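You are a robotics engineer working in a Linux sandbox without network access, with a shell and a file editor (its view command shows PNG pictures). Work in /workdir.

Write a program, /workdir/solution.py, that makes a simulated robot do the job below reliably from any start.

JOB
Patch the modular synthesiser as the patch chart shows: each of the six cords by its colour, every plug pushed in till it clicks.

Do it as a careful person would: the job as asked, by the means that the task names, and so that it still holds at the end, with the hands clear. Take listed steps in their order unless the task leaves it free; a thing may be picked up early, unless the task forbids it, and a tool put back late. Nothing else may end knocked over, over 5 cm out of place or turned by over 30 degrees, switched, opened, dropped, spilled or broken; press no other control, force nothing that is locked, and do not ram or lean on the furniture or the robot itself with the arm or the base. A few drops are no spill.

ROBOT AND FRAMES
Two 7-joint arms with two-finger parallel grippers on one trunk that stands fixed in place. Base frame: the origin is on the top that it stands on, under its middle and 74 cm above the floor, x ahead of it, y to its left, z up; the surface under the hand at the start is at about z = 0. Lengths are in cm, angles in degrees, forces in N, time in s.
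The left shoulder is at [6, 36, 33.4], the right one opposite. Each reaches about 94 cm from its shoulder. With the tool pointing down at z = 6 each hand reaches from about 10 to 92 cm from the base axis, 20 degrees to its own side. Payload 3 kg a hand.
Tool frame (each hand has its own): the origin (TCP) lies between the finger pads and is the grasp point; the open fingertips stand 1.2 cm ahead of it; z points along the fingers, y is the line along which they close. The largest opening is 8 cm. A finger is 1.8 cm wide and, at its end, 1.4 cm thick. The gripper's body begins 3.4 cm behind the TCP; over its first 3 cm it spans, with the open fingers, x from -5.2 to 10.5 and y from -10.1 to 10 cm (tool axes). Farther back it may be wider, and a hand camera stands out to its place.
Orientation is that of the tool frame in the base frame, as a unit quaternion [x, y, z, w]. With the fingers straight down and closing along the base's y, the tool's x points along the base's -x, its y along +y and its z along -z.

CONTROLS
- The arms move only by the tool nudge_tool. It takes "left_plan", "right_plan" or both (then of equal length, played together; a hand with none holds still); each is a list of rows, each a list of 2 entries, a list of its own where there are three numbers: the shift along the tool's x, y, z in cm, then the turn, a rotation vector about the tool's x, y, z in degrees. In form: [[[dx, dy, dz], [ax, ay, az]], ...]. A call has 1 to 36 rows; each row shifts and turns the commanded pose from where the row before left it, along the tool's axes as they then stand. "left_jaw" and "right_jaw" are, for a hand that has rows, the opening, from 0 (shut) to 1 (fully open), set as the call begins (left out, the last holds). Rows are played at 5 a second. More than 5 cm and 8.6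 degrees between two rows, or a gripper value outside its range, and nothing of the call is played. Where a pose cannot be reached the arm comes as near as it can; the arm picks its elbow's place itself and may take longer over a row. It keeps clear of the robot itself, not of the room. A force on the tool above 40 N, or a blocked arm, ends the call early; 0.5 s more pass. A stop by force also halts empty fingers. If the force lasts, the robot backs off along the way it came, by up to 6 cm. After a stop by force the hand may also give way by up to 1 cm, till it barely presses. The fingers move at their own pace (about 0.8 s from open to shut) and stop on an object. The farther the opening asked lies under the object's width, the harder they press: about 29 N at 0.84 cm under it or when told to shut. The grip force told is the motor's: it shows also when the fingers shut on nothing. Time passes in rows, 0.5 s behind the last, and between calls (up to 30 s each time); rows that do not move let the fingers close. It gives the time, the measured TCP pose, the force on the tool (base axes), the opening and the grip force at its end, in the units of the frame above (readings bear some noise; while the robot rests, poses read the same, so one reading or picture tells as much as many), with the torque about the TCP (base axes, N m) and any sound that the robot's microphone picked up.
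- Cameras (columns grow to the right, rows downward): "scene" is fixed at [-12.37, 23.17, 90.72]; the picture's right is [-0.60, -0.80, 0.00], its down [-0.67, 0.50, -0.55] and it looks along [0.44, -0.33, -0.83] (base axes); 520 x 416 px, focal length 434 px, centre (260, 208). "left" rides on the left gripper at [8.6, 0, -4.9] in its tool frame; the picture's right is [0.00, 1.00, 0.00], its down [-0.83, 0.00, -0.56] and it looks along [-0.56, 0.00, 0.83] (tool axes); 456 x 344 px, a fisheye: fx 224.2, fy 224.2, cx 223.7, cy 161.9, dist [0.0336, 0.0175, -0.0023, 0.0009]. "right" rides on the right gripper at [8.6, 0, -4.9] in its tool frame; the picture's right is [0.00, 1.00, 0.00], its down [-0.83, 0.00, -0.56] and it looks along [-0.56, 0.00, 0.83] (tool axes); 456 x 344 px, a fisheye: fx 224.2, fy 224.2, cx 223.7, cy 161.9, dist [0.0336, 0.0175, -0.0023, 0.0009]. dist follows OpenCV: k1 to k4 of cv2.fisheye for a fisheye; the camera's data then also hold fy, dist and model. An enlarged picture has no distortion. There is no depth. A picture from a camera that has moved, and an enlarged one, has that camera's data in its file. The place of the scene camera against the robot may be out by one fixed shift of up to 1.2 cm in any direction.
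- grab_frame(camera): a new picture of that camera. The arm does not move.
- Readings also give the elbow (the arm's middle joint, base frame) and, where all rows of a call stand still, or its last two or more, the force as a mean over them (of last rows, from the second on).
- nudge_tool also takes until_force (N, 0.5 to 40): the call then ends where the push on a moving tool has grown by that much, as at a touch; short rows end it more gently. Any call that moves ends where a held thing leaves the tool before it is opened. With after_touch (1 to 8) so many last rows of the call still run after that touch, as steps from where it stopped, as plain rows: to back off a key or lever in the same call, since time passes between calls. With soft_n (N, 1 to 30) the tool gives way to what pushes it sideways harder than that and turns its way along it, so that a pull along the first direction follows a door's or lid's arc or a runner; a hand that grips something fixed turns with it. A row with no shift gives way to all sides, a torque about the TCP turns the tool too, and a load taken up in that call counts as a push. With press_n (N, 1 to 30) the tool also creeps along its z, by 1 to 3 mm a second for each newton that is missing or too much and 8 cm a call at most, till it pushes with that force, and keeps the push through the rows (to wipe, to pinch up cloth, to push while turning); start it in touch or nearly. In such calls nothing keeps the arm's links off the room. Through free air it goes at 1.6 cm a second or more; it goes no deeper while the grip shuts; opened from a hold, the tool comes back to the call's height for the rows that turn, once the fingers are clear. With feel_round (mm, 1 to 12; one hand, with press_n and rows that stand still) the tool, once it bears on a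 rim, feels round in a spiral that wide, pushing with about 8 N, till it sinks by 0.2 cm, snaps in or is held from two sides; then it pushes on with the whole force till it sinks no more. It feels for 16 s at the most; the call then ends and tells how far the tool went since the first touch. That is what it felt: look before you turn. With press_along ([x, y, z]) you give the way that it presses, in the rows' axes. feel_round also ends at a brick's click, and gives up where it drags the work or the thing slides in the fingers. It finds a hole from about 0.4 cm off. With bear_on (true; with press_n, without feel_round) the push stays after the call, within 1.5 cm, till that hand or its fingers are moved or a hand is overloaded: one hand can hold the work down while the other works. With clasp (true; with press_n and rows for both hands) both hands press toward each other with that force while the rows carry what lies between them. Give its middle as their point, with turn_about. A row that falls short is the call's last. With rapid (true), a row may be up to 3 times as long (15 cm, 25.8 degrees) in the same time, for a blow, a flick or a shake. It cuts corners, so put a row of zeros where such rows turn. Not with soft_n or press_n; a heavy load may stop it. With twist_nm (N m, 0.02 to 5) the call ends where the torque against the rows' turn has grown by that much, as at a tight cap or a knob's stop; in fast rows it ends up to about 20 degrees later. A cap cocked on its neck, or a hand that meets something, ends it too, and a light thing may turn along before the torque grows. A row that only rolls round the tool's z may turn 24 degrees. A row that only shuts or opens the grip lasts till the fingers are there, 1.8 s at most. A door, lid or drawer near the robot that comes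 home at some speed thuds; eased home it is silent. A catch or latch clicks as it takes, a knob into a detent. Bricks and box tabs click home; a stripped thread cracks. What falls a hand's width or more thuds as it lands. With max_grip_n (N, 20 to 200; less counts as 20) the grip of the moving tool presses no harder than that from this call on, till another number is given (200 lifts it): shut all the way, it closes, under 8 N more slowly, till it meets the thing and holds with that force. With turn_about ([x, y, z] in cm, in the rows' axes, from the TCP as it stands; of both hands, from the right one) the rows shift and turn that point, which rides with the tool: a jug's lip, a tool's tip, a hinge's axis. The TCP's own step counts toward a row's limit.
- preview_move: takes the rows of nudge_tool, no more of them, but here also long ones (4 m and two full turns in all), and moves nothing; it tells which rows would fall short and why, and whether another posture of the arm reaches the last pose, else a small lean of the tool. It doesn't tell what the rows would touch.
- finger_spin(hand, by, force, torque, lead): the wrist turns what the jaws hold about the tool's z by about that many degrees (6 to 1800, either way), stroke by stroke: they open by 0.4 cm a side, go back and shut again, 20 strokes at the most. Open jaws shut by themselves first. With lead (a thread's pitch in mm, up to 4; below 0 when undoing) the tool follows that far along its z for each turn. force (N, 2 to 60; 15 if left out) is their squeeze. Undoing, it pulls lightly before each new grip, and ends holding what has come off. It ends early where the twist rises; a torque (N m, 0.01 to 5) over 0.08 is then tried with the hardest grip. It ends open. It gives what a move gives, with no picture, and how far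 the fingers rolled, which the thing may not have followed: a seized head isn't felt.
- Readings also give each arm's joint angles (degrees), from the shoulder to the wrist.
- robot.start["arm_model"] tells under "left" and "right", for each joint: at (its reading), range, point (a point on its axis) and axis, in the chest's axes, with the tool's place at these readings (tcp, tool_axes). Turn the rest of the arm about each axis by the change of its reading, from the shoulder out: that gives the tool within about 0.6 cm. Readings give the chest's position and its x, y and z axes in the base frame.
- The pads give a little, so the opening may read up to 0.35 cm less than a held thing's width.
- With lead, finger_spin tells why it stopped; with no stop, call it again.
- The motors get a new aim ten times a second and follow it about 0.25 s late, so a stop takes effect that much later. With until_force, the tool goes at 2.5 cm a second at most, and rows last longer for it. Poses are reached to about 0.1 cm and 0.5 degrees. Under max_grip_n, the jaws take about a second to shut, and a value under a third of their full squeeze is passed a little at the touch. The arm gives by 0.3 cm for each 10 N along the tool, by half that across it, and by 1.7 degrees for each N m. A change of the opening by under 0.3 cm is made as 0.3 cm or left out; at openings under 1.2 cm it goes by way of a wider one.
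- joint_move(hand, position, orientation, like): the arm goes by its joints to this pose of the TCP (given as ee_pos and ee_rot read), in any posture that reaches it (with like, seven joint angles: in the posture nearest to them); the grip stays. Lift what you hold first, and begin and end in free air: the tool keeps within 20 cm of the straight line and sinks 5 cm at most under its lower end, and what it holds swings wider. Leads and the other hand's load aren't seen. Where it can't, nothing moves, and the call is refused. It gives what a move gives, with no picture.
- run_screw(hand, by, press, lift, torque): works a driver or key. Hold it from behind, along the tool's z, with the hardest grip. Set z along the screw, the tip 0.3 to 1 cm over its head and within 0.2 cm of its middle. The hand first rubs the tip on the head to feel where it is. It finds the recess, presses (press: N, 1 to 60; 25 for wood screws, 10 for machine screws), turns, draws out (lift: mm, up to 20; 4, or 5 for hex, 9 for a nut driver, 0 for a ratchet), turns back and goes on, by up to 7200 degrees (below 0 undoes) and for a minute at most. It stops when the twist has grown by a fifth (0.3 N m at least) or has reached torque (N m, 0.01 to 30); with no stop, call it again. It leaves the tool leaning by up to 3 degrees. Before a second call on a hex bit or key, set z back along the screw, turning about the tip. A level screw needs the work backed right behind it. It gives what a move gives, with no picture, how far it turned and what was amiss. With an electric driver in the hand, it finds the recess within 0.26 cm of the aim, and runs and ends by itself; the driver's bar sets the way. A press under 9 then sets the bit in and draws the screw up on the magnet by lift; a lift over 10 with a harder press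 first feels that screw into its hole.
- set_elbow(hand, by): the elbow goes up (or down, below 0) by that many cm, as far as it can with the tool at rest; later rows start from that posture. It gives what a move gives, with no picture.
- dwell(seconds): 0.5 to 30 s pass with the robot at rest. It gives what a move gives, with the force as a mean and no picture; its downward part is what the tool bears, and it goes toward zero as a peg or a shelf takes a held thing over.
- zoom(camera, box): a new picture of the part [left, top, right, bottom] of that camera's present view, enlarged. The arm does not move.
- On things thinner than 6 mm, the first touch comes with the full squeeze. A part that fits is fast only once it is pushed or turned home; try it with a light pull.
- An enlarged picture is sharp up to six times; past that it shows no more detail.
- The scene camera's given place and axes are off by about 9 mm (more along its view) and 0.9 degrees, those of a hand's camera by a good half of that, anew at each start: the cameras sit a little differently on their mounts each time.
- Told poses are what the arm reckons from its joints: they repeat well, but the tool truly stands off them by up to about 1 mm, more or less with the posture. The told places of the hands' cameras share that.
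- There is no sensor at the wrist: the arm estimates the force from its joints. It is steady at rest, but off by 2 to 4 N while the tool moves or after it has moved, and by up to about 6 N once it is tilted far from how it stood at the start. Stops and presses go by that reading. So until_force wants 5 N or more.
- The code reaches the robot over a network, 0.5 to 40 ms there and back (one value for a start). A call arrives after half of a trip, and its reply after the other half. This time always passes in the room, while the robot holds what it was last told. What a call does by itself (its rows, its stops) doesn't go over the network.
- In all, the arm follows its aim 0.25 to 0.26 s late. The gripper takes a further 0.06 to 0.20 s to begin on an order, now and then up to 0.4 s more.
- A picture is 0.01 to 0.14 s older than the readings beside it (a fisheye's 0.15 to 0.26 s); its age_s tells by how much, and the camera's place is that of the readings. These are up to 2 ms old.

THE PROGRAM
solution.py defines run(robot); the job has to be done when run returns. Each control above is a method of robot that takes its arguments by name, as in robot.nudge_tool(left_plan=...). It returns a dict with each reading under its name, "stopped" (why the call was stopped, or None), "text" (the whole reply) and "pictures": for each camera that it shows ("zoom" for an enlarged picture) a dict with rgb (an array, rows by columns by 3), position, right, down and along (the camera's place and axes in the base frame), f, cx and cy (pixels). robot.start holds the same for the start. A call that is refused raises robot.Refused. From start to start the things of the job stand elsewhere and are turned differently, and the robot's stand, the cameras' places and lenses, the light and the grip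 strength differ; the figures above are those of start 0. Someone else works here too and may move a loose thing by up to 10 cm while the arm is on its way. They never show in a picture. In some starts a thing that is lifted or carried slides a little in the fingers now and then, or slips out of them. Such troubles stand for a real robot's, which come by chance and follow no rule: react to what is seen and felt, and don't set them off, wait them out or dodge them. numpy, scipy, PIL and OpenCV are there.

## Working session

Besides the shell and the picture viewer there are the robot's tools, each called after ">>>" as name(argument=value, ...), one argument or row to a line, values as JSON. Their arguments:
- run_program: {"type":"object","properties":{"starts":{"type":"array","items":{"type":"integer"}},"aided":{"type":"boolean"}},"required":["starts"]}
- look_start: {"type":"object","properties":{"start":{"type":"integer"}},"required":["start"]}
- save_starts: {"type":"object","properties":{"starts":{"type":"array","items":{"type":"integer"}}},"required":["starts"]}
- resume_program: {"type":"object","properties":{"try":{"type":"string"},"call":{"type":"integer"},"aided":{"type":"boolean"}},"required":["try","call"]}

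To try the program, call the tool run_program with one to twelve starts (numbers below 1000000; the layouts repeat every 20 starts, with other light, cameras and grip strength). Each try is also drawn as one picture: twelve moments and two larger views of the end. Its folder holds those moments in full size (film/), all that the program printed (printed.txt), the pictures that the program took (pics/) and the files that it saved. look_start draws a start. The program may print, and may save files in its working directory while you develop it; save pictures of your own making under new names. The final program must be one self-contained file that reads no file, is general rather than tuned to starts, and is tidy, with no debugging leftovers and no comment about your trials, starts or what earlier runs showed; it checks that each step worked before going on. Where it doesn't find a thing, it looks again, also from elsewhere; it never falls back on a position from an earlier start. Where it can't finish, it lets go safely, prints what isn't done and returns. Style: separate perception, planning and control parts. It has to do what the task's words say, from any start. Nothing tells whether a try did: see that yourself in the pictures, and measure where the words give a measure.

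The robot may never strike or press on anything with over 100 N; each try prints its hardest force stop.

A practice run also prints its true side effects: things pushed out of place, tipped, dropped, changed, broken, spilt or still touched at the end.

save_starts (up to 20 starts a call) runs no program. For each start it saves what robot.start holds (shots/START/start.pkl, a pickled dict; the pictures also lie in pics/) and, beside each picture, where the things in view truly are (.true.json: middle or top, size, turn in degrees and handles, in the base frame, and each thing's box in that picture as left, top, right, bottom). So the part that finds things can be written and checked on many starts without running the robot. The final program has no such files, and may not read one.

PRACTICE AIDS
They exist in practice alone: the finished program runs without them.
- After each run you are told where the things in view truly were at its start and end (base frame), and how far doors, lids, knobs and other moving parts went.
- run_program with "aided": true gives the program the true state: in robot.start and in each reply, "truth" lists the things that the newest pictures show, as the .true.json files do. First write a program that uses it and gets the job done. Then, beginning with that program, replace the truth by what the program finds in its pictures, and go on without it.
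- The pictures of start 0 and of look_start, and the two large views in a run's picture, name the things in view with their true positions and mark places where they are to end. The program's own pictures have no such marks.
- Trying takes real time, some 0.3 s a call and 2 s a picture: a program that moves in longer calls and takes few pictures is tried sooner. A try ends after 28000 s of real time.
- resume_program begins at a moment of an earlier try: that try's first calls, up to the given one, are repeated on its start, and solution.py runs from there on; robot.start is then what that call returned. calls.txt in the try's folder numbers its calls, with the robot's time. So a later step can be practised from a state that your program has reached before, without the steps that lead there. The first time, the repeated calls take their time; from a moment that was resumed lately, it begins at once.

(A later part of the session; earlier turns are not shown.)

```bash
cd /workdir; cat dev/src/50_task.py
```

```text
def in_tool(view, tool):
    """A view with its camera given in a tool's frame."""
    return view.placed(inverse(tool) @ view.pose)


class Job:
    """Leads the robot through the job and keeps what is known of it."""

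    def __init__(self, robot):
        self.rig, self.motion = Rig(robot), Motion(robot.start)
        self.world, self.planner, self.troubles = self.motion.world, None, (Mishap, robot.Refused)
        self.panels, self.patch = {}, {}
        self.seated, self.hints, self.held, self.pulled = {}, {}, None, 0
        self.seen, self.failures = dict.fromkeys(CORD_COLOURS, UNSEEN), {colour: [] for colour in CORD_COLOURS}

    # ---------------------------------------------------------------------------- getting about

    def follow(self, hand, joints, pose=None, rule=None):
        """Takes an arm to a posture by a free way; False if none is found."""
        rig = self.rig
        ways = (self.motion.route(hand, rig.joints(hand), joints, rig.width(hand), rig.postures(), rule) for _ in range(3))
        way = next(filter(None, ways), None)
        if way is None:
            log('   NOWAY', hand, rig.joints(hand).tolist(), joints.round(1).tolist(), rig.joints(OTHER[hand]).tolist())  #DBG
            return False
        poses = self.motion.arms[hand].forward(np.array(way))[0]
        if pose is not None:
            poses[-1] = pose
        for pose, joints in zip(poses, way):
            self.swing(hand, pose, joints)
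        return True

    def travel(self, hand, joints, pose=None, rule=None):
        """The same, but it has to arrive; the other arm makes room if need be, unless it holds something."""
        other_is_free = not self.held or self.held[0] == hand
        if not (self.follow(hand, joints, pose, rule)
                or other_is_free and self.follow(OTHER[hand], PARKED[OTHER[hand]]) and self.follow(hand, joints, pose, rule)):
            raise Mishap(f"no free way for the {hand} arm")

    def swing(self, hand, pose, joints, halvings=3):
        """A joint move; one that the robot refuses is halved, and its last bit is made on a straight line."""
        rig = self.rig
        if rig.swing(hand, pose, joints):
            return
        if not halvings:
            self.motion.shunned[hand].append(joints)
            return rig.move(hand, pose, step=2.0)
        middle = (rig.joints(hand) + joints) / 2
        self.swing(hand, self.motion.arms[hand].forward(middle[None])[0][0], middle, halvings - 1)
        self.swing(hand, pose, joints, halvings - 1)

    def lift(self, hand, *targets):
        """Leads a hand gently up through targets; where a cord catches it, slips out sideways and goes on from there."""
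        rig = self.rig
        if not rig.go(hand, *targets, step=1.0, until_force=TUG):
            return
        for x, y in ((0, 0), (-7, 0), (0, 8), (0, -16), (7, 8)):
            here = rig.pose(hand)
            log('   TUG', hand, origin(here), rig.force(hand), x, y)  #DBG
            aside = lifted(here @ shift(x, y), here[2, 3] - 2)
            if (x or y) and aside[2, 3] > LOOP_HEIGHT and self.motion.fits(aside, PICK_OPENING):
                rig.go(hand, shift(z=-2) @ here, aside, step=1.0, until_force=TUG)
            if not rig.go(hand, lifted(rig.pose(hand), targets[-1][2, 3]), targets[-1], step=1.0, until_force=TUG):
                return
        raise Mishap(f"a cord holds the {hand} hand back")

    def rise(self, hand, height=OUT_OF_LOOPS):
        if self.rig.pose(hand)[2, 3] < height - 1:
            self.lift(hand, lifted(self.rig.pose(hand), height))

    def enter(self, chain, rule=None):
        self.travel(chain.hand, chain.joints[0], chain.poses[0], rule)

    def park(self, hand):
        if np.abs(self.rig.joints(hand) - PARKED[hand]).max() > 5:
            self.travel(hand, PARKED[hand])

    def viewpoint(self, hand, target, distance, direction=UP, spread=15):
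        rig = self.rig
        return self.motion.viewpoint(hand, rig.mount(hand), np.asarray(target, float), distance, direction, spread, rig.postures())

    def watch(self, target, distance, direction=UP, spread=15):
        """Brings whichever camera can do it best to look at a target, and returns its hand."""
        for _ in range(2):
            chain = min((self.viewpoint(hand, target, distance, direction, spread) for hand in HANDS),
                        key=lambda chain: chain.cost)
            if chain.cost < 6:
                break
            for hand in HANDS:
                self.park(hand)
        if np.isinf(chain.cost):
            raise Mishap("no camera can get there")
        self.enter(chain)
        return chain.hand

    # ---------------------------------------------------------------------------- the survey

    def survey(self):
        """Finds the synthesiser, the chart and the cords, and calibrates both cameras on the jacks."""
        rig, world = self.rig, self.world
        for hand in HANDS:
            rig.move(hand, lifted(rig.pose(hand), max(HANGING, rig.pose(hand)[2, 3])), step=4.5, opening=8)
        extents = [self.motion.arms[hand].spheres(rig.joints(hand)[None], 8) for hand in HANDS]
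        left, right = (max(FENCE_LEAST, (abs(centres[0, :, 1]) + radii)[BELOW_ELBOW].max() + 1) for centres, radii in extents)
        world.fence(left, -right)
        world.put("unseen things", shift(40), (25, 90, 14))
        world.put("unseen chart", shift(68), (22, 90, 31))
        panel, chart = self.find_furniture()
        middle = origin(panel)[1]
        world.drop("unseen")
        world.fence(max(FENCE_LEAST, middle + FENCE_ASIDE), min(-FENCE_LEAST, middle - FENCE_ASIDE))
        self.put_synth(panel)
        self.put_chart(chart)
        for side in (1, -1):
            world.put(f"unseen corner {side}", panel @ shift(44, side * 61), (25, 25, 7))
        for hand, side in zip(HANDS, (1, -1)):
            for x in (-16, 6):
                self.spot(hand, carry(panel, (x, side * 30, -PANEL_HEIGHT)), 17)
        for hand in HANDS:
            self.park(OTHER[hand])
            self.calibrate(hand)
        self.put_synth(self.panels["left"])
        self.read(chart)

    def find_furniture(self):
        rig, views, panel, chart = self.rig, [], None, None
        for x, y in ((28, 30), (34, 14), (24, 40)):
            for hand, side in zip(HANDS, (1, -1)):
                chain = self.viewpoint(hand, (x, side * y, 0), 52)
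                if np.isfinite(chain.cost):
                    self.enter(chain)
            for hand in HANDS:
                views.append(rig.look(hand, tag='survey'))
                rig.casts[hand] = colour_cast(views[-1], plane(np.eye(4), np.arange(10, 55), np.arange(-45, 45)))
            panel, chart = find_panel(views), find_chart(views)
            if panel is not None and chart is not None:
                return panel, chart
        raise Mishap("the synthesiser or its chart is not to be seen")

    def put_synth(self, panel):
        self.world.put("synth case", panel @ shift(z=-PANEL_HEIGHT / 2), CASE_HALF + (PANEL_HEIGHT / 2 + 0.3,))
        self.world.put("synth knobs", panel @ shift(KNOB_ROW), (1.3, MODULE_MIDDLES[0] + 1.3, 1.9))
        self.planner = Planner(self.motion, panel)

    def put_chart(self, chart):
        self.world.put("chart", chart @ shift(CHART_HEIGHT / 2, 0, -3), (CHART_HEIGHT / 2, CHART_HALF_WIDTH, 3), 1.5)

    def calibrate(self, hand):
        """Looks at the jacks with the hand rolled and shifted, to learn how its camera really sits."""
        rig, panel = self.rig, self.planner.panel
        for _ in range(3):
            y, yaw, side = self.motion.rng.uniform([-12, -180, -1], [12, 180, 1], (150, 3)).T
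            base, aside = (panel @ shift(-2, y + sign * 6.5 * np.sign(side), 11) @ turn("z", yaw) @ DOWNWARD for sign in (1, -1))
            poses = [base @ turn("z", roll) for roll in (-75, 0, 75)] + [aside @ turn("z", 20)]
            chain = self.motion.best(hand, poses, abs(y + 6.5 * np.sign(side)) / 12, 8, rig.joints(hand))
            if np.isinf(chain.cost):
                continue
            self.enter(chain)
            views = []
            for pose in chain.poses:
                if views:
                    rig.move(hand, pose)
                views.append(rig.look(hand, origin(lifted(pose, PANEL_HEIGHT)), 12, tag='cal'))
            found = calibrate(views, panel)
            if found:
                rig.corrections[hand], self.panels[hand] = found
                return
        raise Mishap(f"the {hand} camera could not be calibrated")

    def read(self, chart):
        """Reads from the chart which jacks each cord joins."""
        for distance, aside in ((42, 0), (36, 0.35), (46, -0.35), (34, 0)):
            target = carry(chart, (17, 0, 0))
            hand = self.watch(target, distance, chart[:3, 2] + 0.3 * UP + aside * chart[:3, 1])
            view = self.rig.look(hand, target, 24, tag='chart')
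            found = find_chart([view])
            if found is not None:
                chart = refine_chart(view, found)[0]
                self.patch = read_chart(view, chart) or {}
                if self.patch:
                    log('patch', self.patch)  #DBG
                    return self.put_chart(chart)
        raise Mishap("the chart could not be read")

    # ---------------------------------------------------------------------------- finding plugs

    def table_points(self, middle, radius):
        """A raster of places round a point where a plug could lie."""
        span = np.arange(-radius, radius, 0.2)
        points = plane(shift(middle[0], middle[1], BARREL_RADIUS), span, span).reshape(-1, 3)
        return points[self.world.distance(points, ("table", "fence", "unseen")) > 0.5]

    def spot(self, hand, middle, radius):
        """Notes the plugs and cords that a hand's camera sees lying round a point."""
        view, points = self.rig.look(hand, middle, radius, tag='spot'), self.table_points(middle, 1.2 * radius)

        def merged(found, known, apart):
            found = found[self.motion.in_sight(view.eye, origin(found), {})]
            kept = (length(origin(known) - middle) > 0.7 * radius) & (nearest(origin(known), origin(found)) > apart)
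            return np.concatenate([found, known[kept]])

        for colour, known in self.seen.items():
            self.seen[colour] = Seen(*map(merged, look_for_cord(view, colour, points), known, (2.5, 1.5, 1.5, 1.5)))
        log('  known', {c: ([(origin(p)[:2].round(1).tolist(), round(float(heading(p[:3, 2])))) for p in s.plugs], len(s.pieces), len(s.marks), len(s.blobs)) for c, s in self.seen.items()})  #DBG

    def forget(self, colour, place):
        """Drops what was seen of a cord, but for a place at which to look for it."""
        self.seen[colour], self.hints[colour] = UNSEEN, place * [1, 1, 0]

    def locate(self, colour):
        """Looks for a cord's plugs where it was last; failing that, along the cord or all over the table."""
        seen, zones = self.seen[colour], list(carry(self.planner.panel, [(x, y, -PANEL_HEIGHT) for x, y in SEARCH_ZONES]))
        places = [origin(poses).mean(0) for poses in (seen.plugs[:len(self.open_jacks(colour))], seen.pieces) if len(poses)]
        self.forget(colour, np.mean(places, 0) if places else self.hints.get(colour, zones[0]))
        zones = sorted(zones + [self.hints[colour]], key=lambda zone: length(zone - self.hints[colour]))
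        followed = 0
        while zones and not len(self.seen[colour].plugs) and followed < 2:
            places = origin(self.seen[colour].pieces)
            if len(places):
                zone = places[length(places - places.mean(0)).argmax()] if followed else places.mean(0)
                followed += 1
            else:
                zone = zones.pop(0)
            try:
                self.spot(self.watch(zone, 40), zone, 17)
            except Mishap as mishap:
                self.report("Looking for the cord", mishap)

    def open_jacks(self, colour):
        return [jack for jack in self.patch.get(colour, (None, None)) if jack not in self.seated]

    def scene(self, colour):
        """What the planner has to know for one cord."""
        def gathered(part, colours):
            return origin(np.concatenate([getattr(self.seen[name], part) for name in colours] + [UNSEEN.marks]))

        jacks, seen, others = self.open_jacks(colour), self.seen[colour], set(CORD_COLOURS) - {colour}
        anchor = next((self.planner.anchor(jack) for jack in self.patch[colour] if jack in self.seated), None)
        return Scene(seen._replace(plugs=seen.plugs[:len(jacks)]), jacks, anchor, self.seated, gathered("marks", others),
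                     gathered("marks", others & set(self.seated.values())), gathered("blobs", CORD_COLOURS),
                     self.failures[colour], self.rig.postures())

    # ---------------------------------------------------------------------------- picking up and laying down

    def sight(self, colour, hand, thing, grasp):
        """A close view of a plug or piece of cord, and where it lies by that view."""
        is_cord = grasp.part == "cord"
        middle = carry(thing, (0, 0, 0 if is_cord else -BARREL_LENGTH / 2))
        view, points = self.rig.look(hand, middle, 5.5, tag='pick'), self.table_points(middle, 4)
        if is_cord:
            pieces = find_cord(view, tint(view, colour), points - (BARREL_RADIUS - CORD_RADIUS) * UP)
            found = [frame(origin(piece), way * piece[:3, 2], UP) for piece in pieces for way in (1, -1)]
        else:
            found = find_plugs(view, tint(view, colour), points)
        found = [pose for pose in found if length(origin(pose) - origin(thing)) < 2.5 and pose[:3, 2] @ thing[:3, 2] > 0.88]
        if not found and not is_cord:
            found = [levelled(plug, grasp) for plug in search_plug([view], colour, thing)]
            log('  searched', search_plug.last, found and origin(found[0]))  #DBG
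        if not found:
            raise Mishap("it does not lie where it did")
        return view, min(found, key=lambda pose: length(origin(pose) - origin(thing)))

    def approach(self, colour, hand, grasp):
        """Looks at a thing sidelong and from close above; returns its pose, and the tool's for grasping it."""
        self.rig.note = dict(colour=colour, part=grasp.part, thing=grasp.thing)  #DBG
        first, thing = self.sight(colour, hand, grasp.thing, grasp)
        above = thing @ grasp.hold @ shift(z=-3.5)
        if not self.motion.fits(above, grasp.opening, ("table",), 0.3):
            raise Mishap("there is no room for the hand where it lies")
        near_things = not self.motion.fits(above, grasp.opening, ("table",), -2.0)
        self.rig.move(hand, above, opening=grasp.opening, **(dict(until_force=15) if near_things else {}))
        second, thing = self.sight(colour, hand, thing, grasp)
        if grasp.part == "cord":
            return thing, thing @ grasp.hold
        plug, share = fit_lying_plug([first, second], colour, thing)
        if share < 0.4:
< truncated lines 279-486 >
...esses it the last bit of its way."""
        rig = self.rig
        rig.grip(hand, 0)
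        if self.grips(hand, "barrel") or self.grips(hand, "sleeve"):
            rig.press(hand, 18)
            rig.press(hand, 4)
        rig.grip(hand, LOOSE_OPENING)

    def stands_proud(self, hand, plug):
        """Whether the fingertips catch a plug's barrel at a height which it would not reach if it were at home."""
        rig, height = self.rig, PANEL_HEIGHT + BARREL_LENGTH + FINGERTIP
        rig.move(hand, lifted(plug, height + 0.2), step=1.0, until_force=15)
        caught = rig.grip(hand, 0) > GRIPPED["barrel"][0] and rig.pose(hand)[2, 3] > height + 0.12
        probes = [(round(rig.pose(hand)[2, 3] - height, 2), rig.width(hand))]  #DBG
        rig.grip(hand, LOOSE_OPENING)
        for h in (0.03, -0.14):  #DBG
            if probes[-1][1] < 0.92: rig.move(hand, lifted(plug, height + h), step=1.0, until_force=15); rig.grip(hand, 0); probes.append((round(rig.pose(hand)[2, 3] - height, 2), rig.width(hand))); rig.grip(hand, LOOSE_OPENING)  #DBG
        log('  GAUGE', hand, caught, round(plug[2, 3], 2), [(float(a), b) for a, b in probes])  #DBG
        return caught

    def depth(self, hand, seat):
        """How far the pin is in its jack, as long as the plug stands upright in it."""
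        offset = origin(self.rig.pose(hand)) - origin(seat)
        log('  peck', offset[2].round(2), offset[:2], self.rig.force(hand))  #DBG
        if length(offset[:2]) > 0.55 and offset[2] < PIN_LENGTH - 0.3:
            raise Mishap("the plug keels over")
        return PIN_LENGTH - offset[2]

    def find_hole(self, hand, seat):
        """Lowers the pin gently into the jack; where it meets the rim, feels round for the hole."""
        rig = self.rig
        for x, feel in ((0, 3), (0.3, 5), (-0.3, 5)):
            rig.go(hand, shift(z=PIN_LENGTH + 0.6) @ seat @ shift(x), step=0.5)
            rig.go(hand, shift(z=PIN_LENGTH - 0.8) @ seat @ shift(x), step=0.15, until_force=9)
            if self.depth(hand, seat) > 0.35:
                return
            rig.press(hand, 11, feel)
            if self.depth(hand, seat) > 0.5:
                return
            self.check_hold(hand)
        raise Mishap("the pin does not find the hole")

    def push(self, hand, seat, forces):
        """Pushes harder and harder, at last feeling round, till the plug clicks or the fingers slide on past it."""
        rig, clicks = self.rig, self.rig.clicks
        for force, feel in [(force, None) for force in forces] + [(forces[-1], 2)]:
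            rig.press(hand, force, feel)
            if rig.clicks > clicks or rig.pose(hand)[2, 3] < seat[2, 3] - 0.25:
                break
        log('  push', rig.clicks > clicks, rig.force(hand), origin(rig.pose(hand)) - origin(seat))  #DBG
        rig.press(hand, 4)

    def push_by_shoulder(self, hand, plug):
        """Pushes a plug by its sleeve, where the fingertips can't slide past the barrel; False if no plug stands there."""
        rig, seat = self.rig, plug @ shift(z=-BARREL_LENGTH - FINGERTIP)
        rig.move(hand, shift(z=0.8) @ seat, step=1.0, until_force=15)
        width = rig.grip(hand, 0)
        if self.grips(hand, "sleeve"):
            self.push(hand, seat, (14, 20, 25, 29))
        rig.grip(hand, LOOSE_OPENING)
        return width > GRIPPED["sleeve"][0]

    def take_standing(self, hand, tool):
        """Closes the fingers where the barrel of a plug should stand in its jack; tells whether they find one."""
        self.rig.move(hand, tool, step=0.7, until_force=15)
        return self.rig.grip(hand, 0) > GRIPPED["barrel"][0]

    def draw_out(self, hand, tool):
        """Pulls a plug out of its jack, if the fingers find one."""
        rig, pops = self.rig, self.rig.pops
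        if self.take_standing(hand, tool):
            self.check_hold(hand)
            if rig.go(hand, shift(z=AIM_HEIGHT) @ tool, step=0.15, until_force=32):
                raise Mishap("the plug does not come out")
            self.pulled += rig.pops - pops
            self.check_hold(hand)
            self.held = (hand, Grasp(None, SLANTING))

    def sweep(self, hand, seat, reach):
        """Strokes outward from a jack with the held plug's pin, to push away a cord that lies under the barrel."""
        low = shift(z=PIN_LENGTH + 0.1) @ seat
        for angle in np.arange(0, 360, 60):
            self.rig.go(hand, low, at(carry(turn("z", angle), (reach, 0, 0))) @ low, step=0.4, until_force=8)
        self.rig.go(hand, shift(z=0.5) @ low, step=0.4)

    def reach_plug(self, jack, cord_way):
        """Brings an open hand over a plug that should be in its jack; returns the hand and the plug's pose."""
        chain = min((self.planner.insertion(hand, jack, cord_way, self.seated, astride=True) for hand in HANDS),
                    key=lambda chain: chain.cost)
        if np.isinf(chain.cost):
            raise Mishap(f"no hand can reach {jack}")
        self.park(OTHER[chain.hand])
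        self.enter(chain)
        self.rig.move(chain.hand, shift(z=4.5) @ chain.poses[-1], opening=PICK_OPENING)
        return chain.hand, self.aim(chain.hand, jack, chain.poses[-1][:3, 0])

    def unplug(self, colour):
        """Pulls out the one plug of a cord whose other end is out of reach, and lays it down."""
        jack = next(jack for jack in self.patch[colour] if jack in self.seated)
        log('UNPLUG', colour, jack)  #DBG
        self.failures[colour].append(self.hints[colour])
        self.forget(colour, self.hints[colour])
        hand, plug = self.reach_plug(jack, unit((self.hints[colour] - self.planner.mouth(jack)) * [1, 1, 0]))
        self.draw_out(hand, plug @ TAKE)
        self.unseat(jack)
        self.recover(colour)

    # ---------------------------------------------------------------------------- when a step fails

    def report(self, what, mishap):
        log('MISHAP', what, mishap, self.rig.state['time_s'])  #DBG
        if 1: return  #DBG
        print(f"{what}: {mishap}.")

    def back_off(self, hand):
        """Opens a hand that carries nothing, and draws it back from whatever it is close to."""
        rig = self.rig
        rig.grip(hand, max(rig.width(hand), PICK_OPENING))
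        place = origin(rig.pose(hand))
        if self.world.distance(place) < 6 or length(place - origin(rig.pose(OTHER[hand]))) < 9:
            rig.go(hand, rig.pose(hand) @ shift(z=-7), step=1.5, until_force=15)
        if place[2] < OVER_PLUGS + 1 and rig.pose(hand)[2, 2] < -0.5:
            self.rise(hand)

    def put_down(self, colour):
        """Lifts what a hand holds clear and lays it out on the table."""
        rig, (hand, grasp), scene = self.rig, self.held, self.scene(colour)
        if not self.grips(hand, grasp.part):
            grasp = Grasp(None, shift(x=2) @ GIVE)
        self.park(OTHER[hand])
        self.rise(hand, OVER_PLUGS)
        if scene.anchor is None:
            hoisting = self.planner.hoisting(hand, rig.pose(hand), rig.joints(hand))
            log('   hoist', round(hoisting.cost, 1), origin(hoisting.poses[-1]))  #DBG
            self.lift(hand, hoisting.poses[-1] if np.isfinite(hoisting.cost) else lifted(rig.pose(hand), OUT_OF_LOOPS))
        else:
            self.lift(hand, slackened(rig.pose(hand), scene.anchor))
            self.rise(hand, OVER_PLUGS + 4)
        stagings = (self.planner.staging(hand, grasp, rig.joints(hand), scene, EASY, kept) for kept in (120, 700))
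        staging = next((staging for staging in stagings if np.isfinite(staging.cost)), None)
        if staging is None:
            raise Mishap("there is no place to lay the cord")
        self.lay(colour, staging, scene.anchor)

    def abandon(self, colour):
        """Lets go of a cord where the hand is, as low as it gets."""
        rig, hand = self.rig, self.held[0]
        if rig.width(hand) > EMPTY:
            rig.go(hand, lifted(rig.pose(hand), 3), step=1.0, until_force=TUG)
        self.forget(colour, origin(rig.pose(hand)))
        self.let_go(hand)

    def recover(self, colour):
        """Leaves both hands empty and clear, with the cord on the table if a hand still has it."""
        for attempt in range(4):
            try:
                if self.held and (attempt > 1 or self.rig.width(self.held[0]) <= EMPTY):
                    self.abandon(colour)
                for hand in HANDS:
                    if not self.held or self.held[0] != hand:
                        self.back_off(hand)
                return self.held and self.put_down(colour)
            except self.troubles as mishap:
                self.report("Getting clear", mishap)

    # ---------------------------------------------------------------------------- the job

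    def carry_out(self, colour, plan, scene, idle):
        """Takes a plug from the table through both hands into its jack."""
        rig, giver, taker = self.rig, plan.offer.hand, plan.take.hand
        grip = self.pick(colour, plan.grasp, plan.pick)
        self.enter(plan.offer, leash(origin(rig.pose(giver)), scene.anchor))
        if scene.anchor is None:
            self.land(colour, plan, scene, idle)
        grip = self.hand_over(colour, plan, grip)
        self.enter(plan.insertion, leash_to_jack(origin(rig.pose(taker)), scene.anchor, plan.landing))
        if scene.anchor is not None:
            rig.move(taker, plan.insertion.poses[1], step=1.0, until_force=TUG)
        self.insert(colour, taker, plan.jack, grip, plan.insertion.poses[-1][:3, 0])

    def advance(self, colour, idle):
        """One step with a cord: plugs in one end, or else gets it to lie where that can be done.

        The more steps have been idle, the more awkward a step may be before an easier way round is sought.
        """
        rig = self.rig  #DBG
        self.locate(colour)
        scene = self.scene(colour)
        for limit in (EASY + 1.5 * idle, UTMOST, UTMOST) if scene.anchor is None or idle < 5 else ():
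            plan = self.planner.transfer(scene, min(limit, UTMOST))
            if plan is not None:
                log('PLAN', colour, round(plan.cost, 1), plan.pick.hand, plan.jack, rig.state['time_s'], '' if plan.landing is None else (origin(plan.landing), heading(plan.landing[:3, 2]).round()))  #DBG
                return self.carry_out(colour, plan, scene, idle)
            plan = self.planner.restaging(scene, min(limit + 2, UTMOST))
            if plan is not None:
                log('RESTAGE', colour, rig.state['time_s'])  #DBG
                self.pick(colour, *plan[:2])
                return self.lay(colour, plan[2], scene.anchor)
        if scene.anchor is None:
            raise Impasse("no hand can take it")
        self.unplug(colour)

    def connect(self, colour, steps):
        """Works on a cord till both its plugs are in, for so many steps at most."""
        idle = impasses = 0
        for _ in range(steps):
            left = self.open_jacks(colour)
            if not left or impasses == 3:
                return
            try:
                self.advance(colour, idle)
            except self.troubles as mishap:
                impasses += isinstance(mishap, Impasse)
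                self.report(f"The {colour} cord", mishap)
                self.recover(colour)
            idle = idle + 1 if self.open_jacks(colour) == left else 0

    def doubtful(self):
        """The jacks in which the cameras don't plainly see the plug that should be there."""
        panel, covers, holes = self.planner.panel, dict.fromkeys(self.seated, 0.0), set()
        for y, side in ((10, 0.3), (10, -0.4), (-10, 0.4), (-10, -0.3)):
            target = carry(panel, (-3, y, 1.5))
            try:
                hand = self.watch(target, 30, panel[:3, :3] @ (-0.7, side, 1), 20)
            except Mishap as mishap:
                self.report("Looking at the patch", mishap)
                continue
            self.rig.note = dict(seated=dict(self.seated), panel=self.panels[hand])  #DBG
            view = self.rig.look(hand, target, 12, tag='check')
            for jack, colour in self.seated.items():
                cover, hole = inspect_jack(view, self.panels[hand], jack, colour)
                covers[jack] = max(covers[jack], cover)
                holes |= {jack} if hole else set()
        log('CHECK', {j: round(float(c), 2) for j, c in covers.items()}, holes)  #DBG
        return [jack for jack, cover in covers.items() if cover < 0.35 or jack in holes]

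    def feel_for(self, jack):
        """Presses a plug home if it is in its jack, and notes it if not."""
        clicks = self.rig.clicks
        hand, plug = self.reach_plug(jack, self.planner.panel[:3, 0])
        if self.push_by_shoulder(hand, plug) or self.take_standing(hand, plug @ TAKE):
            self.press_on(hand)
            self.pulled += self.rig.clicks > clicks
        else:
            self.rig.grip(hand, LOOSE_OPENING)
            self.forget(self.seated[jack], self.planner.mouth(jack))
            self.unseat(jack)
            self.pulled += 1
        self.rise(hand)

    def inspect(self):
        """Looks over the patch and feels for each doubtful plug; for all of them, if more were heard coming out."""
        try:
            for jack in self.doubtful():
                self.feel_for(jack)
            for jack in list(self.seated)[::-1]:
                if self.rig.pops > self.pulled:
                    self.feel_for(jack)
            self.pulled = self.rig.pops
        except self.troubles as mishap:
            self.report("Checking the patch", mishap)
            self.recover(None)

    def withdraw(self):
        for hand in HANDS:
            try:
                self.park(hand)
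            except self.troubles as mishap:
                self.report("Parking", mishap)

    def order(self):
        """The cords from the back row to the front, so that no loop falls over an open jack."""
        def key(colour):
            places = np.array([JACKS[jack] for jack in self.patch[colour]])
            return -places[:, 0].sum(), np.ptp(places[:, 1])
        return sorted(self.patch, key=key)

    def undone(self):
        return [colour for colour in CORD_COLOURS if self.open_jacks(colour)]


GRIPPED = {"barrel": (0.92, 1.24), "sleeve": (0.48, 0.92), "cord": (-1, 0.7)}
EMPTY, PAD_MIDDLE, TUG, LEAST_SHARE = 0.03, 1.85, 11.0, 0.45
SWEEPS = (0, 1.0, 1.6)
SEARCH_ZONES = ((-16, 30), (6, 32), (-16, -30), (6, -32), (-20, 0), (-5, 48), (-5, -48), (14, 0))


def run(robot):
    job = Job(robot)
    t0 = time.time()  #DBG
    try:
        job.survey()
    except job.troubles as mishap:
        job.report("Surveying the table", mishap)
    for steps in (9, 12, 12) if job.patch else ():
        for colour in job.order():
            job.connect(colour, steps)
            log('real', time.time() - t0)  #DBG
        job.inspect()
        if not job.undone():
            break
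    job.withdraw()
    print("Not patched: " + ", ".join(job.undone()) if job.undone() else "All six cords are patched.")
```

```bash
cd /workdir; dev/build.sh final; sed -n 276,490p dev/src/50_task.py
```

```text
            return thing, thing @ grasp.hold
        plug, share = fit_lying_plug([first, second], colour, thing)
        if share < 0.4:
            raise Mishap("it does not look like a plug from close by")
        level = levelled(plug, grasp)
        tool = lifted(level, BARREL_RADIUS) @ grasp.hold
        rise = level[2, 3] - BARREL_RADIUS
        rise = max(rise * (rise > 0.2), 0.2 * cord_under_fingers(second, tool, grasp.opening))
        log('  pick', colour, hand, origin(plug), 'pitch', np.degrees(np.arcsin(plug[2, 2])).round(1), 'rise', round(rise, 2), 'share', round(share, 2), 'vs planned', origin(plug) - origin(grasp.thing), true_plug(self.rig, colour, plug))  #DBG
        return plug, shift(z=rise) @ tool

    def pick(self, colour, grasp, chain):
        """Picks up a lying plug or cord; returns its pose in the tool frame."""
        rig, hand = self.rig, chain.hand
        self.forget(colour, origin(grasp.thing))
        self.failures[colour].append(origin(grasp.thing @ grasp.hold))
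        self.park(OTHER[hand])
        self.enter(chain)
        rig.move(hand, chain.poses[1])
        thing, tool = self.approach(colour, hand, grasp)
        rig.move(hand, tool @ shift(z=-1.8), step=0.9)
        rig.go(hand, tool, step=0.4, until_force=12)
        if length(origin(rig.pose(hand)) - origin(tool)) > 0.25:
            raise Mishap("something is in the way of the fingers")
        rig.grip(hand, 0)
        if not (self.grips(hand, grasp.part) or grasp.part == "sleeve" and self.grips(hand, "barrel")):
            raise Mishap("the fingers closed on something else")
        self.held, grip = (hand, grasp), squared_up(inverse(rig.pose(hand)) @ thing)
        self.lift(hand, tool @ shift(z=-2), *chain.poses[3:])
        self.failures[colour].pop()
        return grip

    def lower(self, chain):
        """Lets a hanging cord come to rest, then lays it down along a chain, but for its last step."""
        self.rig.call("dwell", seconds=3)
        self.rig.move(chain.hand, *chain.poses[1:-1], step=1.5)

    def lay(self, colour, staging, anchor):
        """Lays the held cord out where its plug can be taken."""
        rig, (hand, grasp), down = self.rig, self.held, staging.poses[-1]
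        self.enter(staging, leash(origin(rig.pose(hand)), anchor))
        self.forget(colour, origin(staging.poses[0] if grasp.part == "cord" else down))
        if anchor is None:
            self.lower(staging)
        else:
            rig.move(hand, *staging.poses[1:-1], step=1.0, until_force=TUG)
        rig.go(hand, shift(z=0.15) @ down, step=0.6, until_force=12)
        self.let_go(hand)
        self.rise(hand)

    def let_go(self, hand, opening=PICK_OPENING):
        self.rig.grip(hand, opening)
        self.held = None

    def grips(self, hand, part):
        """Whether a hand's opening fits that part of a cord."""
        least, most = GRIPPED[part]
        return least <= self.rig.width(hand) <= most

    def check_hold(self, hand):
        if not self.grips(hand, "barrel"):
            raise Mishap(f"the {hand} hand has lost the barrel")

    # ---------------------------------------------------------------------------- from hand to hand

    def measure(self, colour, hand, views, grip, foreign=()):
        """The held plug's pose in the tool frame by views given in that frame, or as it was if they don't show it."""
        found, share = fit_plug(views, colour, grip, (0.2, 0.03, 0.35, 0.7, 7), self.rig.width(hand), foreign)
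        log('  measured', colour, hand, 'change', origin(inverse(grip) @ found), rotation_vector(inverse(grip) @ found), round(share, 2), true_grip(self.rig, colour, hand, found))  #DBG
        return found if share > LEAST_SHARE else grip

    def loose_end(self, colour, hand, landing):
        """Looks for a cord's plug round the place where it was to come down; returns it in a list, None if out of sight."""
        goal = carry(landing, (0, 0, -BARREL_LENGTH / 2))
        side = unit(self.motion.arms[hand].shoulder - goal)
        chain = min((self.viewpoint(hand, goal, distance, UP + lean * side, 30) for distance, lean in ((38, 0), (48, 0.5), (60, 1))),
                    key=lambda chain: chain.cost + squared(length(origin(chain.poses[0]) - goal) - 35, 20))
        log('   tail view', round(chain.cost, 1), goal, origin(chain.poses[0]))  #DBG
        if np.isinf(chain.cost):
            return None
        self.enter(chain)
        self.rig.note = dict(colour=colour, landing=landing)  #DBG
        view = self.rig.look(hand, goal, 15, tag='tail')
        return find_plugs(view, tint(view, colour), self.table_points(goal, 15))[:1]

    def land(self, colour, plan, scene, idle):
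        """Lays down the loose end of the held cord, and anew while the other hand sees that it can't be taken there."""
        offer, taker, planner = plan.offer, plan.take.hand, self.planner
        self.forget(colour, origin(plan.landing))
        for leeway in (0, 2, 4):
            self.lower(offer)
            self.check_hold(offer.hand)
            ends = self.loose_end(colour, taker, plan.landing)
            log('  tail', colour, 'planned', origin(plan.landing), heading(plan.landing[:3, 2]).round(), None if ends is None else (origin(ends), heading(ends[:, :3, 2]).round()), true_plug(self.rig, colour, plan.landing))  #DBG
            if ends is None:
                return
            if len(ends) and planner.will_do(ends[0], plan, scene, leeway + idle):
                return self.forget(colour, origin(ends[0]))
            self.park(taker)
            self.lift(offer.hand, *offer.poses[-3::-1])
            offer = planner.relaying(offer, origin(ends[0]) - origin(plan.landing) if len(ends) else planner.short(plan.landing))
            log('RELAY', colour, origin(offer.poses[0]) - origin(plan.offer.poses[0]), self.rig.state['time_s'])  #DBG
            self.rig.move(offer.hand, offer.poses[0], step=1.5)
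        if idle < 3:
            raise Mishap("its loose end does not come to lie well")
        self.lower(offer)

    def hand_over(self, colour, plan, grip):
        """Passes the plug to the other hand; returns its pose in that hand's frame."""
        rig, giver, taker = self.rig, plan.offer.hand, plan.take.hand
        self.check_hold(giver)
        rig.grip(taker, TAKE_OPENING)
        self.enter(plan.take)
        tool = rig.pose(giver)
        middle = carry(tool @ grip, (0, 0, -1))
        rig.note = dict(colour=colour, holder=giver, grip=grip)  #DBG
        views = [in_tool(rig.look(taker, middle, 3, tag='offer'), tool)]
        rig.move(taker, plan.take.poses[1])
        views += [in_tool(rig.look(hand, middle, 3, tag='offer'), tool) for hand in (taker, giver)]
        self.check_hold(giver)
        grip = self.measure(colour, giver, views, grip, (0, 1))
        slide, pitch = origin(plan.grasp.hold @ grip)[2], rotation_vector(GIVE @ grip)[1]
        log('  offered', origin(GIVE @ grip), round(pitch, 1))  #DBG
        if abs(slide) > 0.65 or not -34 < pitch < 24:
            raise Mishap("the plug sits badly in the fingers")
        aim = grip @ shift(z=-PAD_MIDDLE) @ turn("y", np.clip(pitch, -8, 14) - pitch) @ shift(z=PAD_MIDDLE - slide)
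        line_up, take = (tool @ aim @ plan.grasp.hold @ inverse(plan.offer.poses[-2]) @ pose for pose in plan.take.poses[2:4])
        rig.move(taker, between(*plan.take.poses[:2], 0.5), line_up, step=1.5)
        # Fingers that close on those of the giver try again a little farther back.
        for take in take @ shift(z=np.array([0, -0.17, -0.34])):
            rig.move(taker, take, step=0.7, until_force=14, opening=TAKE_OPENING)
            if rig.grip(taker, 0) <= GRIPPED["barrel"][1]:
                break
        self.check_hold(taker)
        grip = squared_up(inverse(rig.pose(taker)) @ tool @ grip)
        self.let_go(giver, 3)
        self.held = (taker, Grasp(None, SLANTING))
        rig.move(giver, plan.offer.poses[-1], step=1.5)
        rig.note = dict(colour=colour, holder=taker, grip=grip)  #DBG
        views = []
        for pose in (take @ turn("z", -ROLL), take @ turn("z", ROLL)):
            rig.move(taker, pose)
            views.append(in_tool(rig.look(giver, carry(pose @ grip, (0, 0, -1)), 3, tag='held'), rig.pose(taker)))
        views.append(in_tool(rig.look(taker, carry(pose @ grip, (0, 0, -1)), 3, tag='held'), rig.pose(taker)))
        self.check_hold(taker)
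        grip = self.measure(colour, taker, views, grip, (0, 1))
        log('  held', origin(grip), rotation_vector(grip))  #DBG
        rig.move(taker, take)
        self.park(giver)
        return grip

    # ---------------------------------------------------------------------------- at the jack

    def aim(self, hand, jack, facing):
        """For a hand that hovers over a jack: the pose of a plug at home in it, with its x axis facing the given way."""
        panel = self.panels[hand]
        view = self.rig.look(hand, carry(panel, JACKS[jack]) + 1.5 * UP, 5.5, tag='aim')
        panel, shows = refine_panel(view, panel, jack, self.seated)
        log('  aim', jack, shows)  #DBG
        self.last_view = view  #DBG
        return frame(carry(panel, JACKS[jack]), -UP, facing)

    def insert(self, colour, hand, jack, grip, facing):
        """Puts the held plug into the jack and pushes it home; where it doesn't click, clears the way and tries again."""
        rig = self.rig
        seat = frame(carry(self.panels[hand], JACKS[jack]), -UP, facing) @ inverse(grip)
        rig.move(hand, shift(z=6) @ seat, step=2.5)
        rig.move(hand, shift(z=AIM_HEIGHT) @ seat, step=1.2, until_force=15)
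        self.check_hold(hand)
        rig.note = dict(colour=colour, holder=hand, grip=grip, jack=jack, seated=dict(self.seated))  #DBG
        plug = self.aim(hand, jack, facing)
        self.measure(colour, hand, [in_tool(self.last_view, rig.pose(hand))], grip)  #DBG
        for reach in SWEEPS:
            if reach:
                self.sweep(hand, plug @ TAKE, reach)
            home = self.push_home(hand, plug, grip) and (reach == SWEEPS[-1] or not self.stands_proud(hand, plug))
            log('  RESULT', colour, jack, hand, home, rig.state['time_s'])  #DBG
            if home:
                self.seat(jack, colour)
                self.rise(hand)
                return self.park(hand)
            self.draw_out(hand, shift(z=2 * CORD_RADIUS) @ plug @ TAKE)
            self.check_hold(hand)
            grip = inverse(TAKE)
        raise Mishap("the plug does not click")

    def seat(self, jack, colour):
        self.seated[jack] = colour
        self.world.put(f"plug {jack}", at(self.planner.mouth(jack) + 1.9 * UP), (0, 0, 1.6), BARREL_RADIUS)

    def unseat(self, jack):
        del self.seated[jack]
        self.world.drop(f"plug {jack}")

    def push_home(self, hand, plug, grip):
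        """Brings the held plug into its jack, pushes and lets go; tells whether it clicked."""
        rig, seat, clicks = self.rig, plug @ inverse(grip), self.rig.clicks
        self.find_hole(hand, seat)
        if rig.clicks == clicks:
            self.push(hand, seat, (14, 19, 24))
        if rig.clicks == clicks:
            self.depth(hand, seat)
        self.let_go(hand, LOOSE_OPENING)
        if rig.clicks == clicks:
            self.push_by_shoulder(hand, plug)
        if rig.clicks > clicks:
            self.press_on(hand)
        return rig.clicks > clicks

    def press_on(self, hand):
        """Takes a fresh hold of a plug that has clicked, and presses it the last bit of its way."""
        rig = self.rig
        rig.grip(hand, 0)
        if self.grips(hand, "barrel") or self.grips(hand, "sleeve"):
            rig.press(hand, 18)
```

```bash
cd /workdir; cat dev/src/10_base.py dev/src/40_ctrl.py
```

```text
"""Patch a modular synthesiser as its chart shows.

A plug lies on its side but has to go in from above, so one hand picks it up and passes it to
the other, which takes it lengthwise, measures how it sits in the fingers and pushes it home.
Lengths are in cm, angles in degrees; poses are 4x4 matrices and may come in batches.
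"""
from collections import namedtuple

import cv2
import numpy as np
from scipy import ndimage, optimize
from scipy.sparse.csgraph import dijkstra
from scipy.spatial import cKDTree
from scipy.spatial.transform import Rotation
import pickle, time, os  #DBG
np.set_printoptions(precision=2, suppress=True, linewidth=200)  #DBG
def log(*a):  #DBG
    with open('log.txt', 'a') as f: print(*a, file=f)  #DBG

# ======================================================================================
# Geometry and the shapes of the things in the job
# ======================================================================================


def shift(x=0.0, y=0.0, z=0.0):
    """Pure translations."""
    offset = np.stack(np.broadcast_arrays(x, y, z), -1)
    result = np.tile(np.eye(4), offset.shape[:-1] + (1, 1))
    result[..., :3, 3] = offset
    return result


def at(points):
    """Pure translations to the given points."""
    return shift(*np.moveaxis(np.asarray(points, float), -1, 0))


def spin(vectors):
    """Pure rotations from rotation vectors."""
    vectors = np.asarray(vectors, float)
    result = np.tile(np.eye(4), vectors.shape[:-1] + (1, 1))
    matrices = Rotation.from_rotvec(vectors.reshape(-1, 3), degrees=True).as_matrix()
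    result[..., :3, :3] = matrices.reshape(vectors.shape + (3,))
    return result


def turn(axis, angles):
    """Pure rotations about the axis 'x', 'y' or 'z'."""
    return spin(np.asarray(angles, float)[..., None] * np.eye(3)["xyz".index(axis)])


def tweak(numbers):
    """The pose made of a shift and a rotation vector."""
    return at(numbers[:3]) @ spin(numbers[3:6])


def inverse(pose):
    return np.linalg.inv(pose)


def origin(pose):
    return pose[..., :3, 3]


def carry(pose, points):
    """Points given in a pose's frame, expressed in its parent's."""
    points = np.asarray(points, float)
    moved = points @ np.swapaxes(pose[..., :3, :3], -1, -2)
    return moved + (origin(pose)[..., None, :] if pose.ndim > 2 and points.ndim > 1 else origin(pose))


def length(vectors):
    return np.linalg.norm(vectors, axis=-1)


def unit(vectors):
    return vectors / np.maximum(length(vectors), 1e-9)[..., None]


def rotation_vector(pose):
    return Rotation.from_matrix(pose[..., :3, :3]).as_rotvec(degrees=True)


def heading(vectors):
    return np.degrees(np.arctan2(vectors[..., 1], vectors[..., 0]))


def angle_between(first, second):
    return np.degrees(np.arccos(np.clip((unit(first) * unit(second)).sum(-1), -1, 1)))


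def frame(position, z_axis, x_hint):
    """Poses with the given z axis and their x axis as near to the hint as it can be."""
    position, z_axis, x_hint = np.broadcast_arrays(position, unit(np.asarray(z_axis, float)), x_hint)
    y_axis = unit(np.cross(z_axis, x_hint))
    result = at(position)
    result[..., :3, :3] = np.stack([np.cross(y_axis, z_axis), y_axis, z_axis], -1)
    return result


def squared(values, scale):
    """A cost that is 0 up to 0 and 1 at `scale`."""
    return (np.maximum(values, 0) / scale) ** 2


def grid(*axes):
    """All combinations of the given values, as one flat array per axis."""
    return [values.ravel() for values in np.meshgrid(*axes, indexing="ij")]


class Mishap(Exception):
    """A step did not do what it should."""


class Impasse(Mishap):
    """No step is found that would help."""


HANDS = ("left", "right")
OTHER = {"left": "right", "right": "left"}
UP = np.array([0.0, 0.0, 1.0])
DOWNWARD = turn("y", 180)

# Panel frame: on the panel's middle, x towards its back, y towards its first module.
PANEL_HEIGHT = 5.0
CASE_HALF = (8.3, 21.9)
MODULE_WIDTH = 6.8
MODULE_COLOURS = ((222, 220, 205), (55, 85, 130), (208, 188, 62), (62, 125, 80), (155, 50, 42), (185, 185, 183))
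MODULE_MIDDLES = MODULE_WIDTH * (2.5 - np.arange(6))
KNOB_ROW, UPPER_ROW, LOWER_ROW = 2.8, -1.2, -5.0
JACK_PLACES = {
    "KEYS PITCH": (0, 1, UPPER_ROW), "KEYS GATE": (0, -1, LOWER_ROW),
    "OSCILLATOR PITCH": (1, 1, UPPER_ROW), "OSCILLATOR SQUARE": (1, -1, UPPER_ROW),
    "OSCILLATOR TRIANGLE": (1, 0, LOWER_ROW),
    "ENVELOPE GATE": (2, 1, UPPER_ROW), "ENVELOPE INVERSE": (2, -1, UPPER_ROW), "ENVELOPE OUT": (2, 0, LOWER_ROW),
    "WOBBLE SINE": (3, -1, UPPER_ROW), "WOBBLE RAMP": (3, 1, LOWER_ROW),
    "FILTER SWEEP": (4, 1, UPPER_ROW), "FILTER OUT": (4, -1, UPPER_ROW), "FILTER INPUT": (4, 0, LOWER_ROW),
    "AMPLIFIER INPUT": (5, 1, UPPER_ROW), "AMPLIFIER OUT": (5, -1, UPPER_ROW), "AMPLIFIER LEVEL": (5, 0, LOWER_ROW),
}
JACKS = {name: np.array([row, MODULE_MIDDLES[module] + side * MODULE_WIDTH / 4, 0.0])
         for name, (module, side, row) in JACK_PLACES.items()}
JACK_POINTS = np.array(list(JACKS.values()))
HOLE_RADIUS = 0.25

# Chart frame: in the middle of its lower edge, x up the sheet, y to its left, z out of it.
CHART_HALF_WIDTH, CHART_HEIGHT, CHART_SLOPE = 21.3, 30.6, 60.0
CHART_HEADER, CHART_ROWS = 25.8, {UPPER_ROW: 21.85, LOWER_ROW: 17.65}
LEGEND_SIDE, LEGEND_TOP, LEGEND_STEP = 16.75, 11.75, 1.97
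CORD_COLOURS = {"red": (205, 45, 35), "yellow": (238, 190, 45), "blue": (45, 90, 165),
                "green": (55, 145, 70), "orange": (235, 115, 35), "purple": (115, 55, 150)}

# Plug frame: in the middle of the barrel's front face, z towards the pin's tip.
PIN_LENGTH, PIN_RADIUS = 1.4, 0.175
BARREL_LENGTH, BARREL_RADIUS = 2.7, 0.6
SLEEVE_LENGTH, SLEEVE_RADII = 1.1, (0.36, 0.26)
CORD_LENGTH, CORD_RADIUS = 33.0, 0.175
LYING = frame(np.zeros(3), (1, 0, 0), UP)

# Gloss washes a paint out and shade deepens it, so each covers a stretch of chroma; so do wood and all that is grey.
CORD_PAINTS = {"red": ((0.47, 0.41), (0.97, 0.8)), "yellow": ((0.14, 0.8), (0.21, 1.4)),
               "blue": ((-0.075, -0.16), (-0.35, -0.58)), "green": ((-0.16, 0.25), (-0.5, 0.26)),
               "orange": ((0.38, 0.64), (0.58, 1.3)), "purple": ((0.24, -0.01), (0.33, -0.35))}
BACKGROUND = ((0.01, 0.04), (0.25, 0.7))
WOOD = (200, 165, 110)


# ======================================================================================
# Control
# ======================================================================================

STILL = [[0, 0, 0], [0, 0, 0]]


class Rig:
    """The robot's arms, grippers and cameras, with its newest readings."""

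    def __init__(self, robot):
        self.robot, self.state = robot, robot.start
        self.lenses, self.mounts = {}, {}
        for hand in HANDS:
            self.lenses[hand] = robot.start["pictures"].get(hand) or robot.grab_frame(camera=hand)["pictures"][hand]
            self.mounts[hand] = inverse(self.pose(hand)) @ told_pose(self.lenses[hand])
        self.corrections = {hand: np.eye(4) for hand in HANDS}
        self.casts = {camera: np.zeros(2) for camera in HANDS + ("scene",)}
        self.aims = {hand: self.pose(hand) for hand in HANDS}
        self.settled, self.clicks, self.pops = False, 0, 0
        self.shots = 0  #DBG

    def pose(self, hand):
        pose = at(self.state[f"{hand}_ee_pos"])
        pose[:3, :3] = Rotation.from_quat(self.state[f"{hand}_ee_rot"]).as_matrix()
        return pose

    def joints(self, hand):
        return np.array(self.state[f"{hand}_joint angles"])

    def postures(self):
        return {hand: self.joints(hand) for hand in HANDS}

    def width(self, hand):
        return self.state[f"{hand}_width"]

    def force(self, hand):
        return np.array(self.state[f"{hand}_force"])

    def mount(self, hand):
        return self.mounts[hand] @ self.corrections[hand]

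    def call(self, control, **arguments):
        self.state = getattr(self.robot, control)(**arguments)
        self.settled = control == "dwell"
        sounds = self.state["text"].partition("heard:")[2].partition("\n")[0]
        self.clicks += "snap" in sounds or "click" in sounds
        self.pops += sounds.count("pop")
        extra = [l for l in self.state['text'].split('\n') if not l.startswith(('left_', 'right_', 'chest', 'time_s', 'left joints', 'right joints', 'left ', 'right '))]  #DBG
        for h in HANDS:  #DBG
            if h + '_plan' in arguments or arguments.get('hand') == h: log(f"   t={self.state['time_s']} {control} {h} p {origin(self.pose(h))} F {self.force(h)} w {self.width(h)} q {self.joints(h).round().astype(int)}", self.state['stopped'] or '', extra or '')  #DBG
        return self.state

    def play(self, hand, rows, opening=None, **options):
        """Plays rows; returns why they stopped early, if they did."""
        if opening is not None:
            options[f"{hand}_jaw"] = float(np.clip(opening / 8, 0, 1))
        for first in range(0, len(rows), 36):
            if self.call("nudge_tool", **{f"{hand}_plan": rows[first:first + 36]}, **options)["stopped"]:
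                break
        return self.state["stopped"]

    def go(self, hand, *targets, step=3.0, loaded=False, **options):
        """Leads the tool through targets on straight lines; returns why it stopped early, if it did.

        A `loaded` arm gives, so then the way starts from where the tool was last sent, not from where it stands.
        """
        rows, here = [], self.aims[hand] if loaded else self.pose(hand)
        for target in targets:
            change = inverse(here) @ target
            way, twist = origin(change), rotation_vector(change)
            count = int(max(1, np.ceil(length(way) / step), np.ceil(length(twist) / 7.5)))
            rows += [[carry(spin(-twist * k / count), way / count).tolist(), (twist / count).tolist()] for k in range(count)]
            here = target
        stopped = self.play(hand, rows, **options)
        self.aims[hand] = self.pose(hand) if stopped else here
        return stopped

    def move(self, hand, *targets, **options):
        """A straight move through free air that has to arrive."""
        for _ in range(2):
            stopped = self.go(hand, *targets, **options)
            miss = inverse(self.pose(hand)) @ targets[-1]
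            if not stopped and length(origin(miss)) < 0.4 and length(rotation_vector(miss)) < 2.5:
                return
            if stopped or length(origin(miss)) > 2.5:
                break
            log('   MISS', origin(miss), rotation_vector(miss))  #DBG
            targets, options["loaded"] = targets[-1:], False
        raise Mishap(f"the {hand} hand fell short ({stopped or 'out of reach'})")

    def swing(self, hand, pose, joints):
        """A move by the joints to a pose, in about the given posture; False if the robot refuses it."""
        quaternion = Rotation.from_matrix(pose[:3, :3]).as_quat()
        try:
            self.call("joint_move", hand=hand, position=origin(pose).tolist(), orientation=quaternion.tolist(),
                      like=joints.tolist())
        except self.robot.Refused as refusal:  #DBG
            log('   REFUSED', hand, origin(pose), pose[:3, 2], joints.round(1).tolist(), 'from', self.joints(hand).tolist(), 'other', self.joints(OTHER[hand]).tolist(), refusal); return False  #DBG
        except self.robot.Refused:
            return False
        if np.abs(self.joints(hand) - joints).max() > 8: log('   POSTURE wanted', joints.round().astype(int))  #DBG
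        if self.state["stopped"] or length(origin(self.pose(hand)) - origin(pose)) > 1.5:
            raise Mishap(f"the {hand} arm was stopped ({self.state['stopped']})")
        return True

    def grip(self, hand, opening):
        """Sets the jaws and returns the opening they come to."""
        self.play(hand, [STILL] * 3, opening)
        return self.width(hand)

    def press(self, hand, force, feel=None):
        """Pushes straight down, either feeling round by so many mm or giving way sideways."""
        manner = dict(feel_round=feel) if feel else dict(soft_n=2)
        self.play(hand, [STILL] * 7, press_n=force, press_along=(-self.pose(hand)[2, :3]).tolist(), **manner)

    def settle(self):
        if not self.settled:
            self.call("dwell", seconds=0.5)

    def look(self, camera, target=None, radius=None, tag=''):
        """A picture, for a hand's camera enlarged round a target if one is given."""
        self.settle()
        if target is None:
            reply = self.robot.grab_frame(camera=camera)
            picture = reply["pictures"][camera]
        else:
            lens = View(self.lenses[camera]).placed(self.pose(camera) @ self.mount(camera))
            size = np.array(lens.rgb.shape[1::-1])
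            half = np.clip(lens.focal[0] * np.arctan2(radius, length(target - lens.eye)), 30, size[1] / 2)
            middle = np.clip(lens.project(target), half, size - half)
            reply = self.robot.zoom(camera=camera, box=[int(round(v)) for v in np.r_[middle - half, middle + half]])
            picture = reply["pictures"]["zoom"]
        view = View(picture, cast=self.casts[camera])
        if camera in HANDS:
            view = view.placed(view.pose @ self.corrections[camera])
        self.shots += 1  #DBG
        name = f'v{self.shots:03d}_{tag}_{camera}'  #DBG
        log('   shot', name)  #DBG
        pickle.dump(dict(picture=dict(picture), pose=view.pose, tools={h: self.pose(h) for h in HANDS}, joints={h: self.joints(h) for h in HANDS}, widths={h: self.width(h) for h in HANDS}, truth=reply.get('truth'), target=target, mounts=self.mounts, cast=view.cast, note=getattr(self, 'note', None)), open(name + '.pkl', 'wb'))  #DBG
        self.truth = reply.get('truth')  #DBG
        return view
def true_thing(rig, colour, near):  #DBG
    T = (rig.truth['things'] if isinstance(rig.truth, dict) else rig.truth) or []  #DBG
    return min((x for x in T if x['name'] == colour + ' patch plug'), key=lambda x: length(np.array(x['centre']) - near), default=None)  #DBG
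def true_plug(rig, colour, plug):  #DBG
    c = carry(plug, (0, 0, -1.2)); t = true_thing(rig, colour, c)  #DBG
    return '' if t is None else f"ERR {-carry(inverse(plug @ shift(z=-1.2)), t['centre'])} tilt {round(float(np.degrees(np.arccos(abs(plug[2, 2]))) - t['tilt']), 1)}"  #DBG
def true_grip(rig, colour, hand, grip):  #DBG
    return true_plug(rig, colour, rig.pose(hand) @ grip)  #DBG
```

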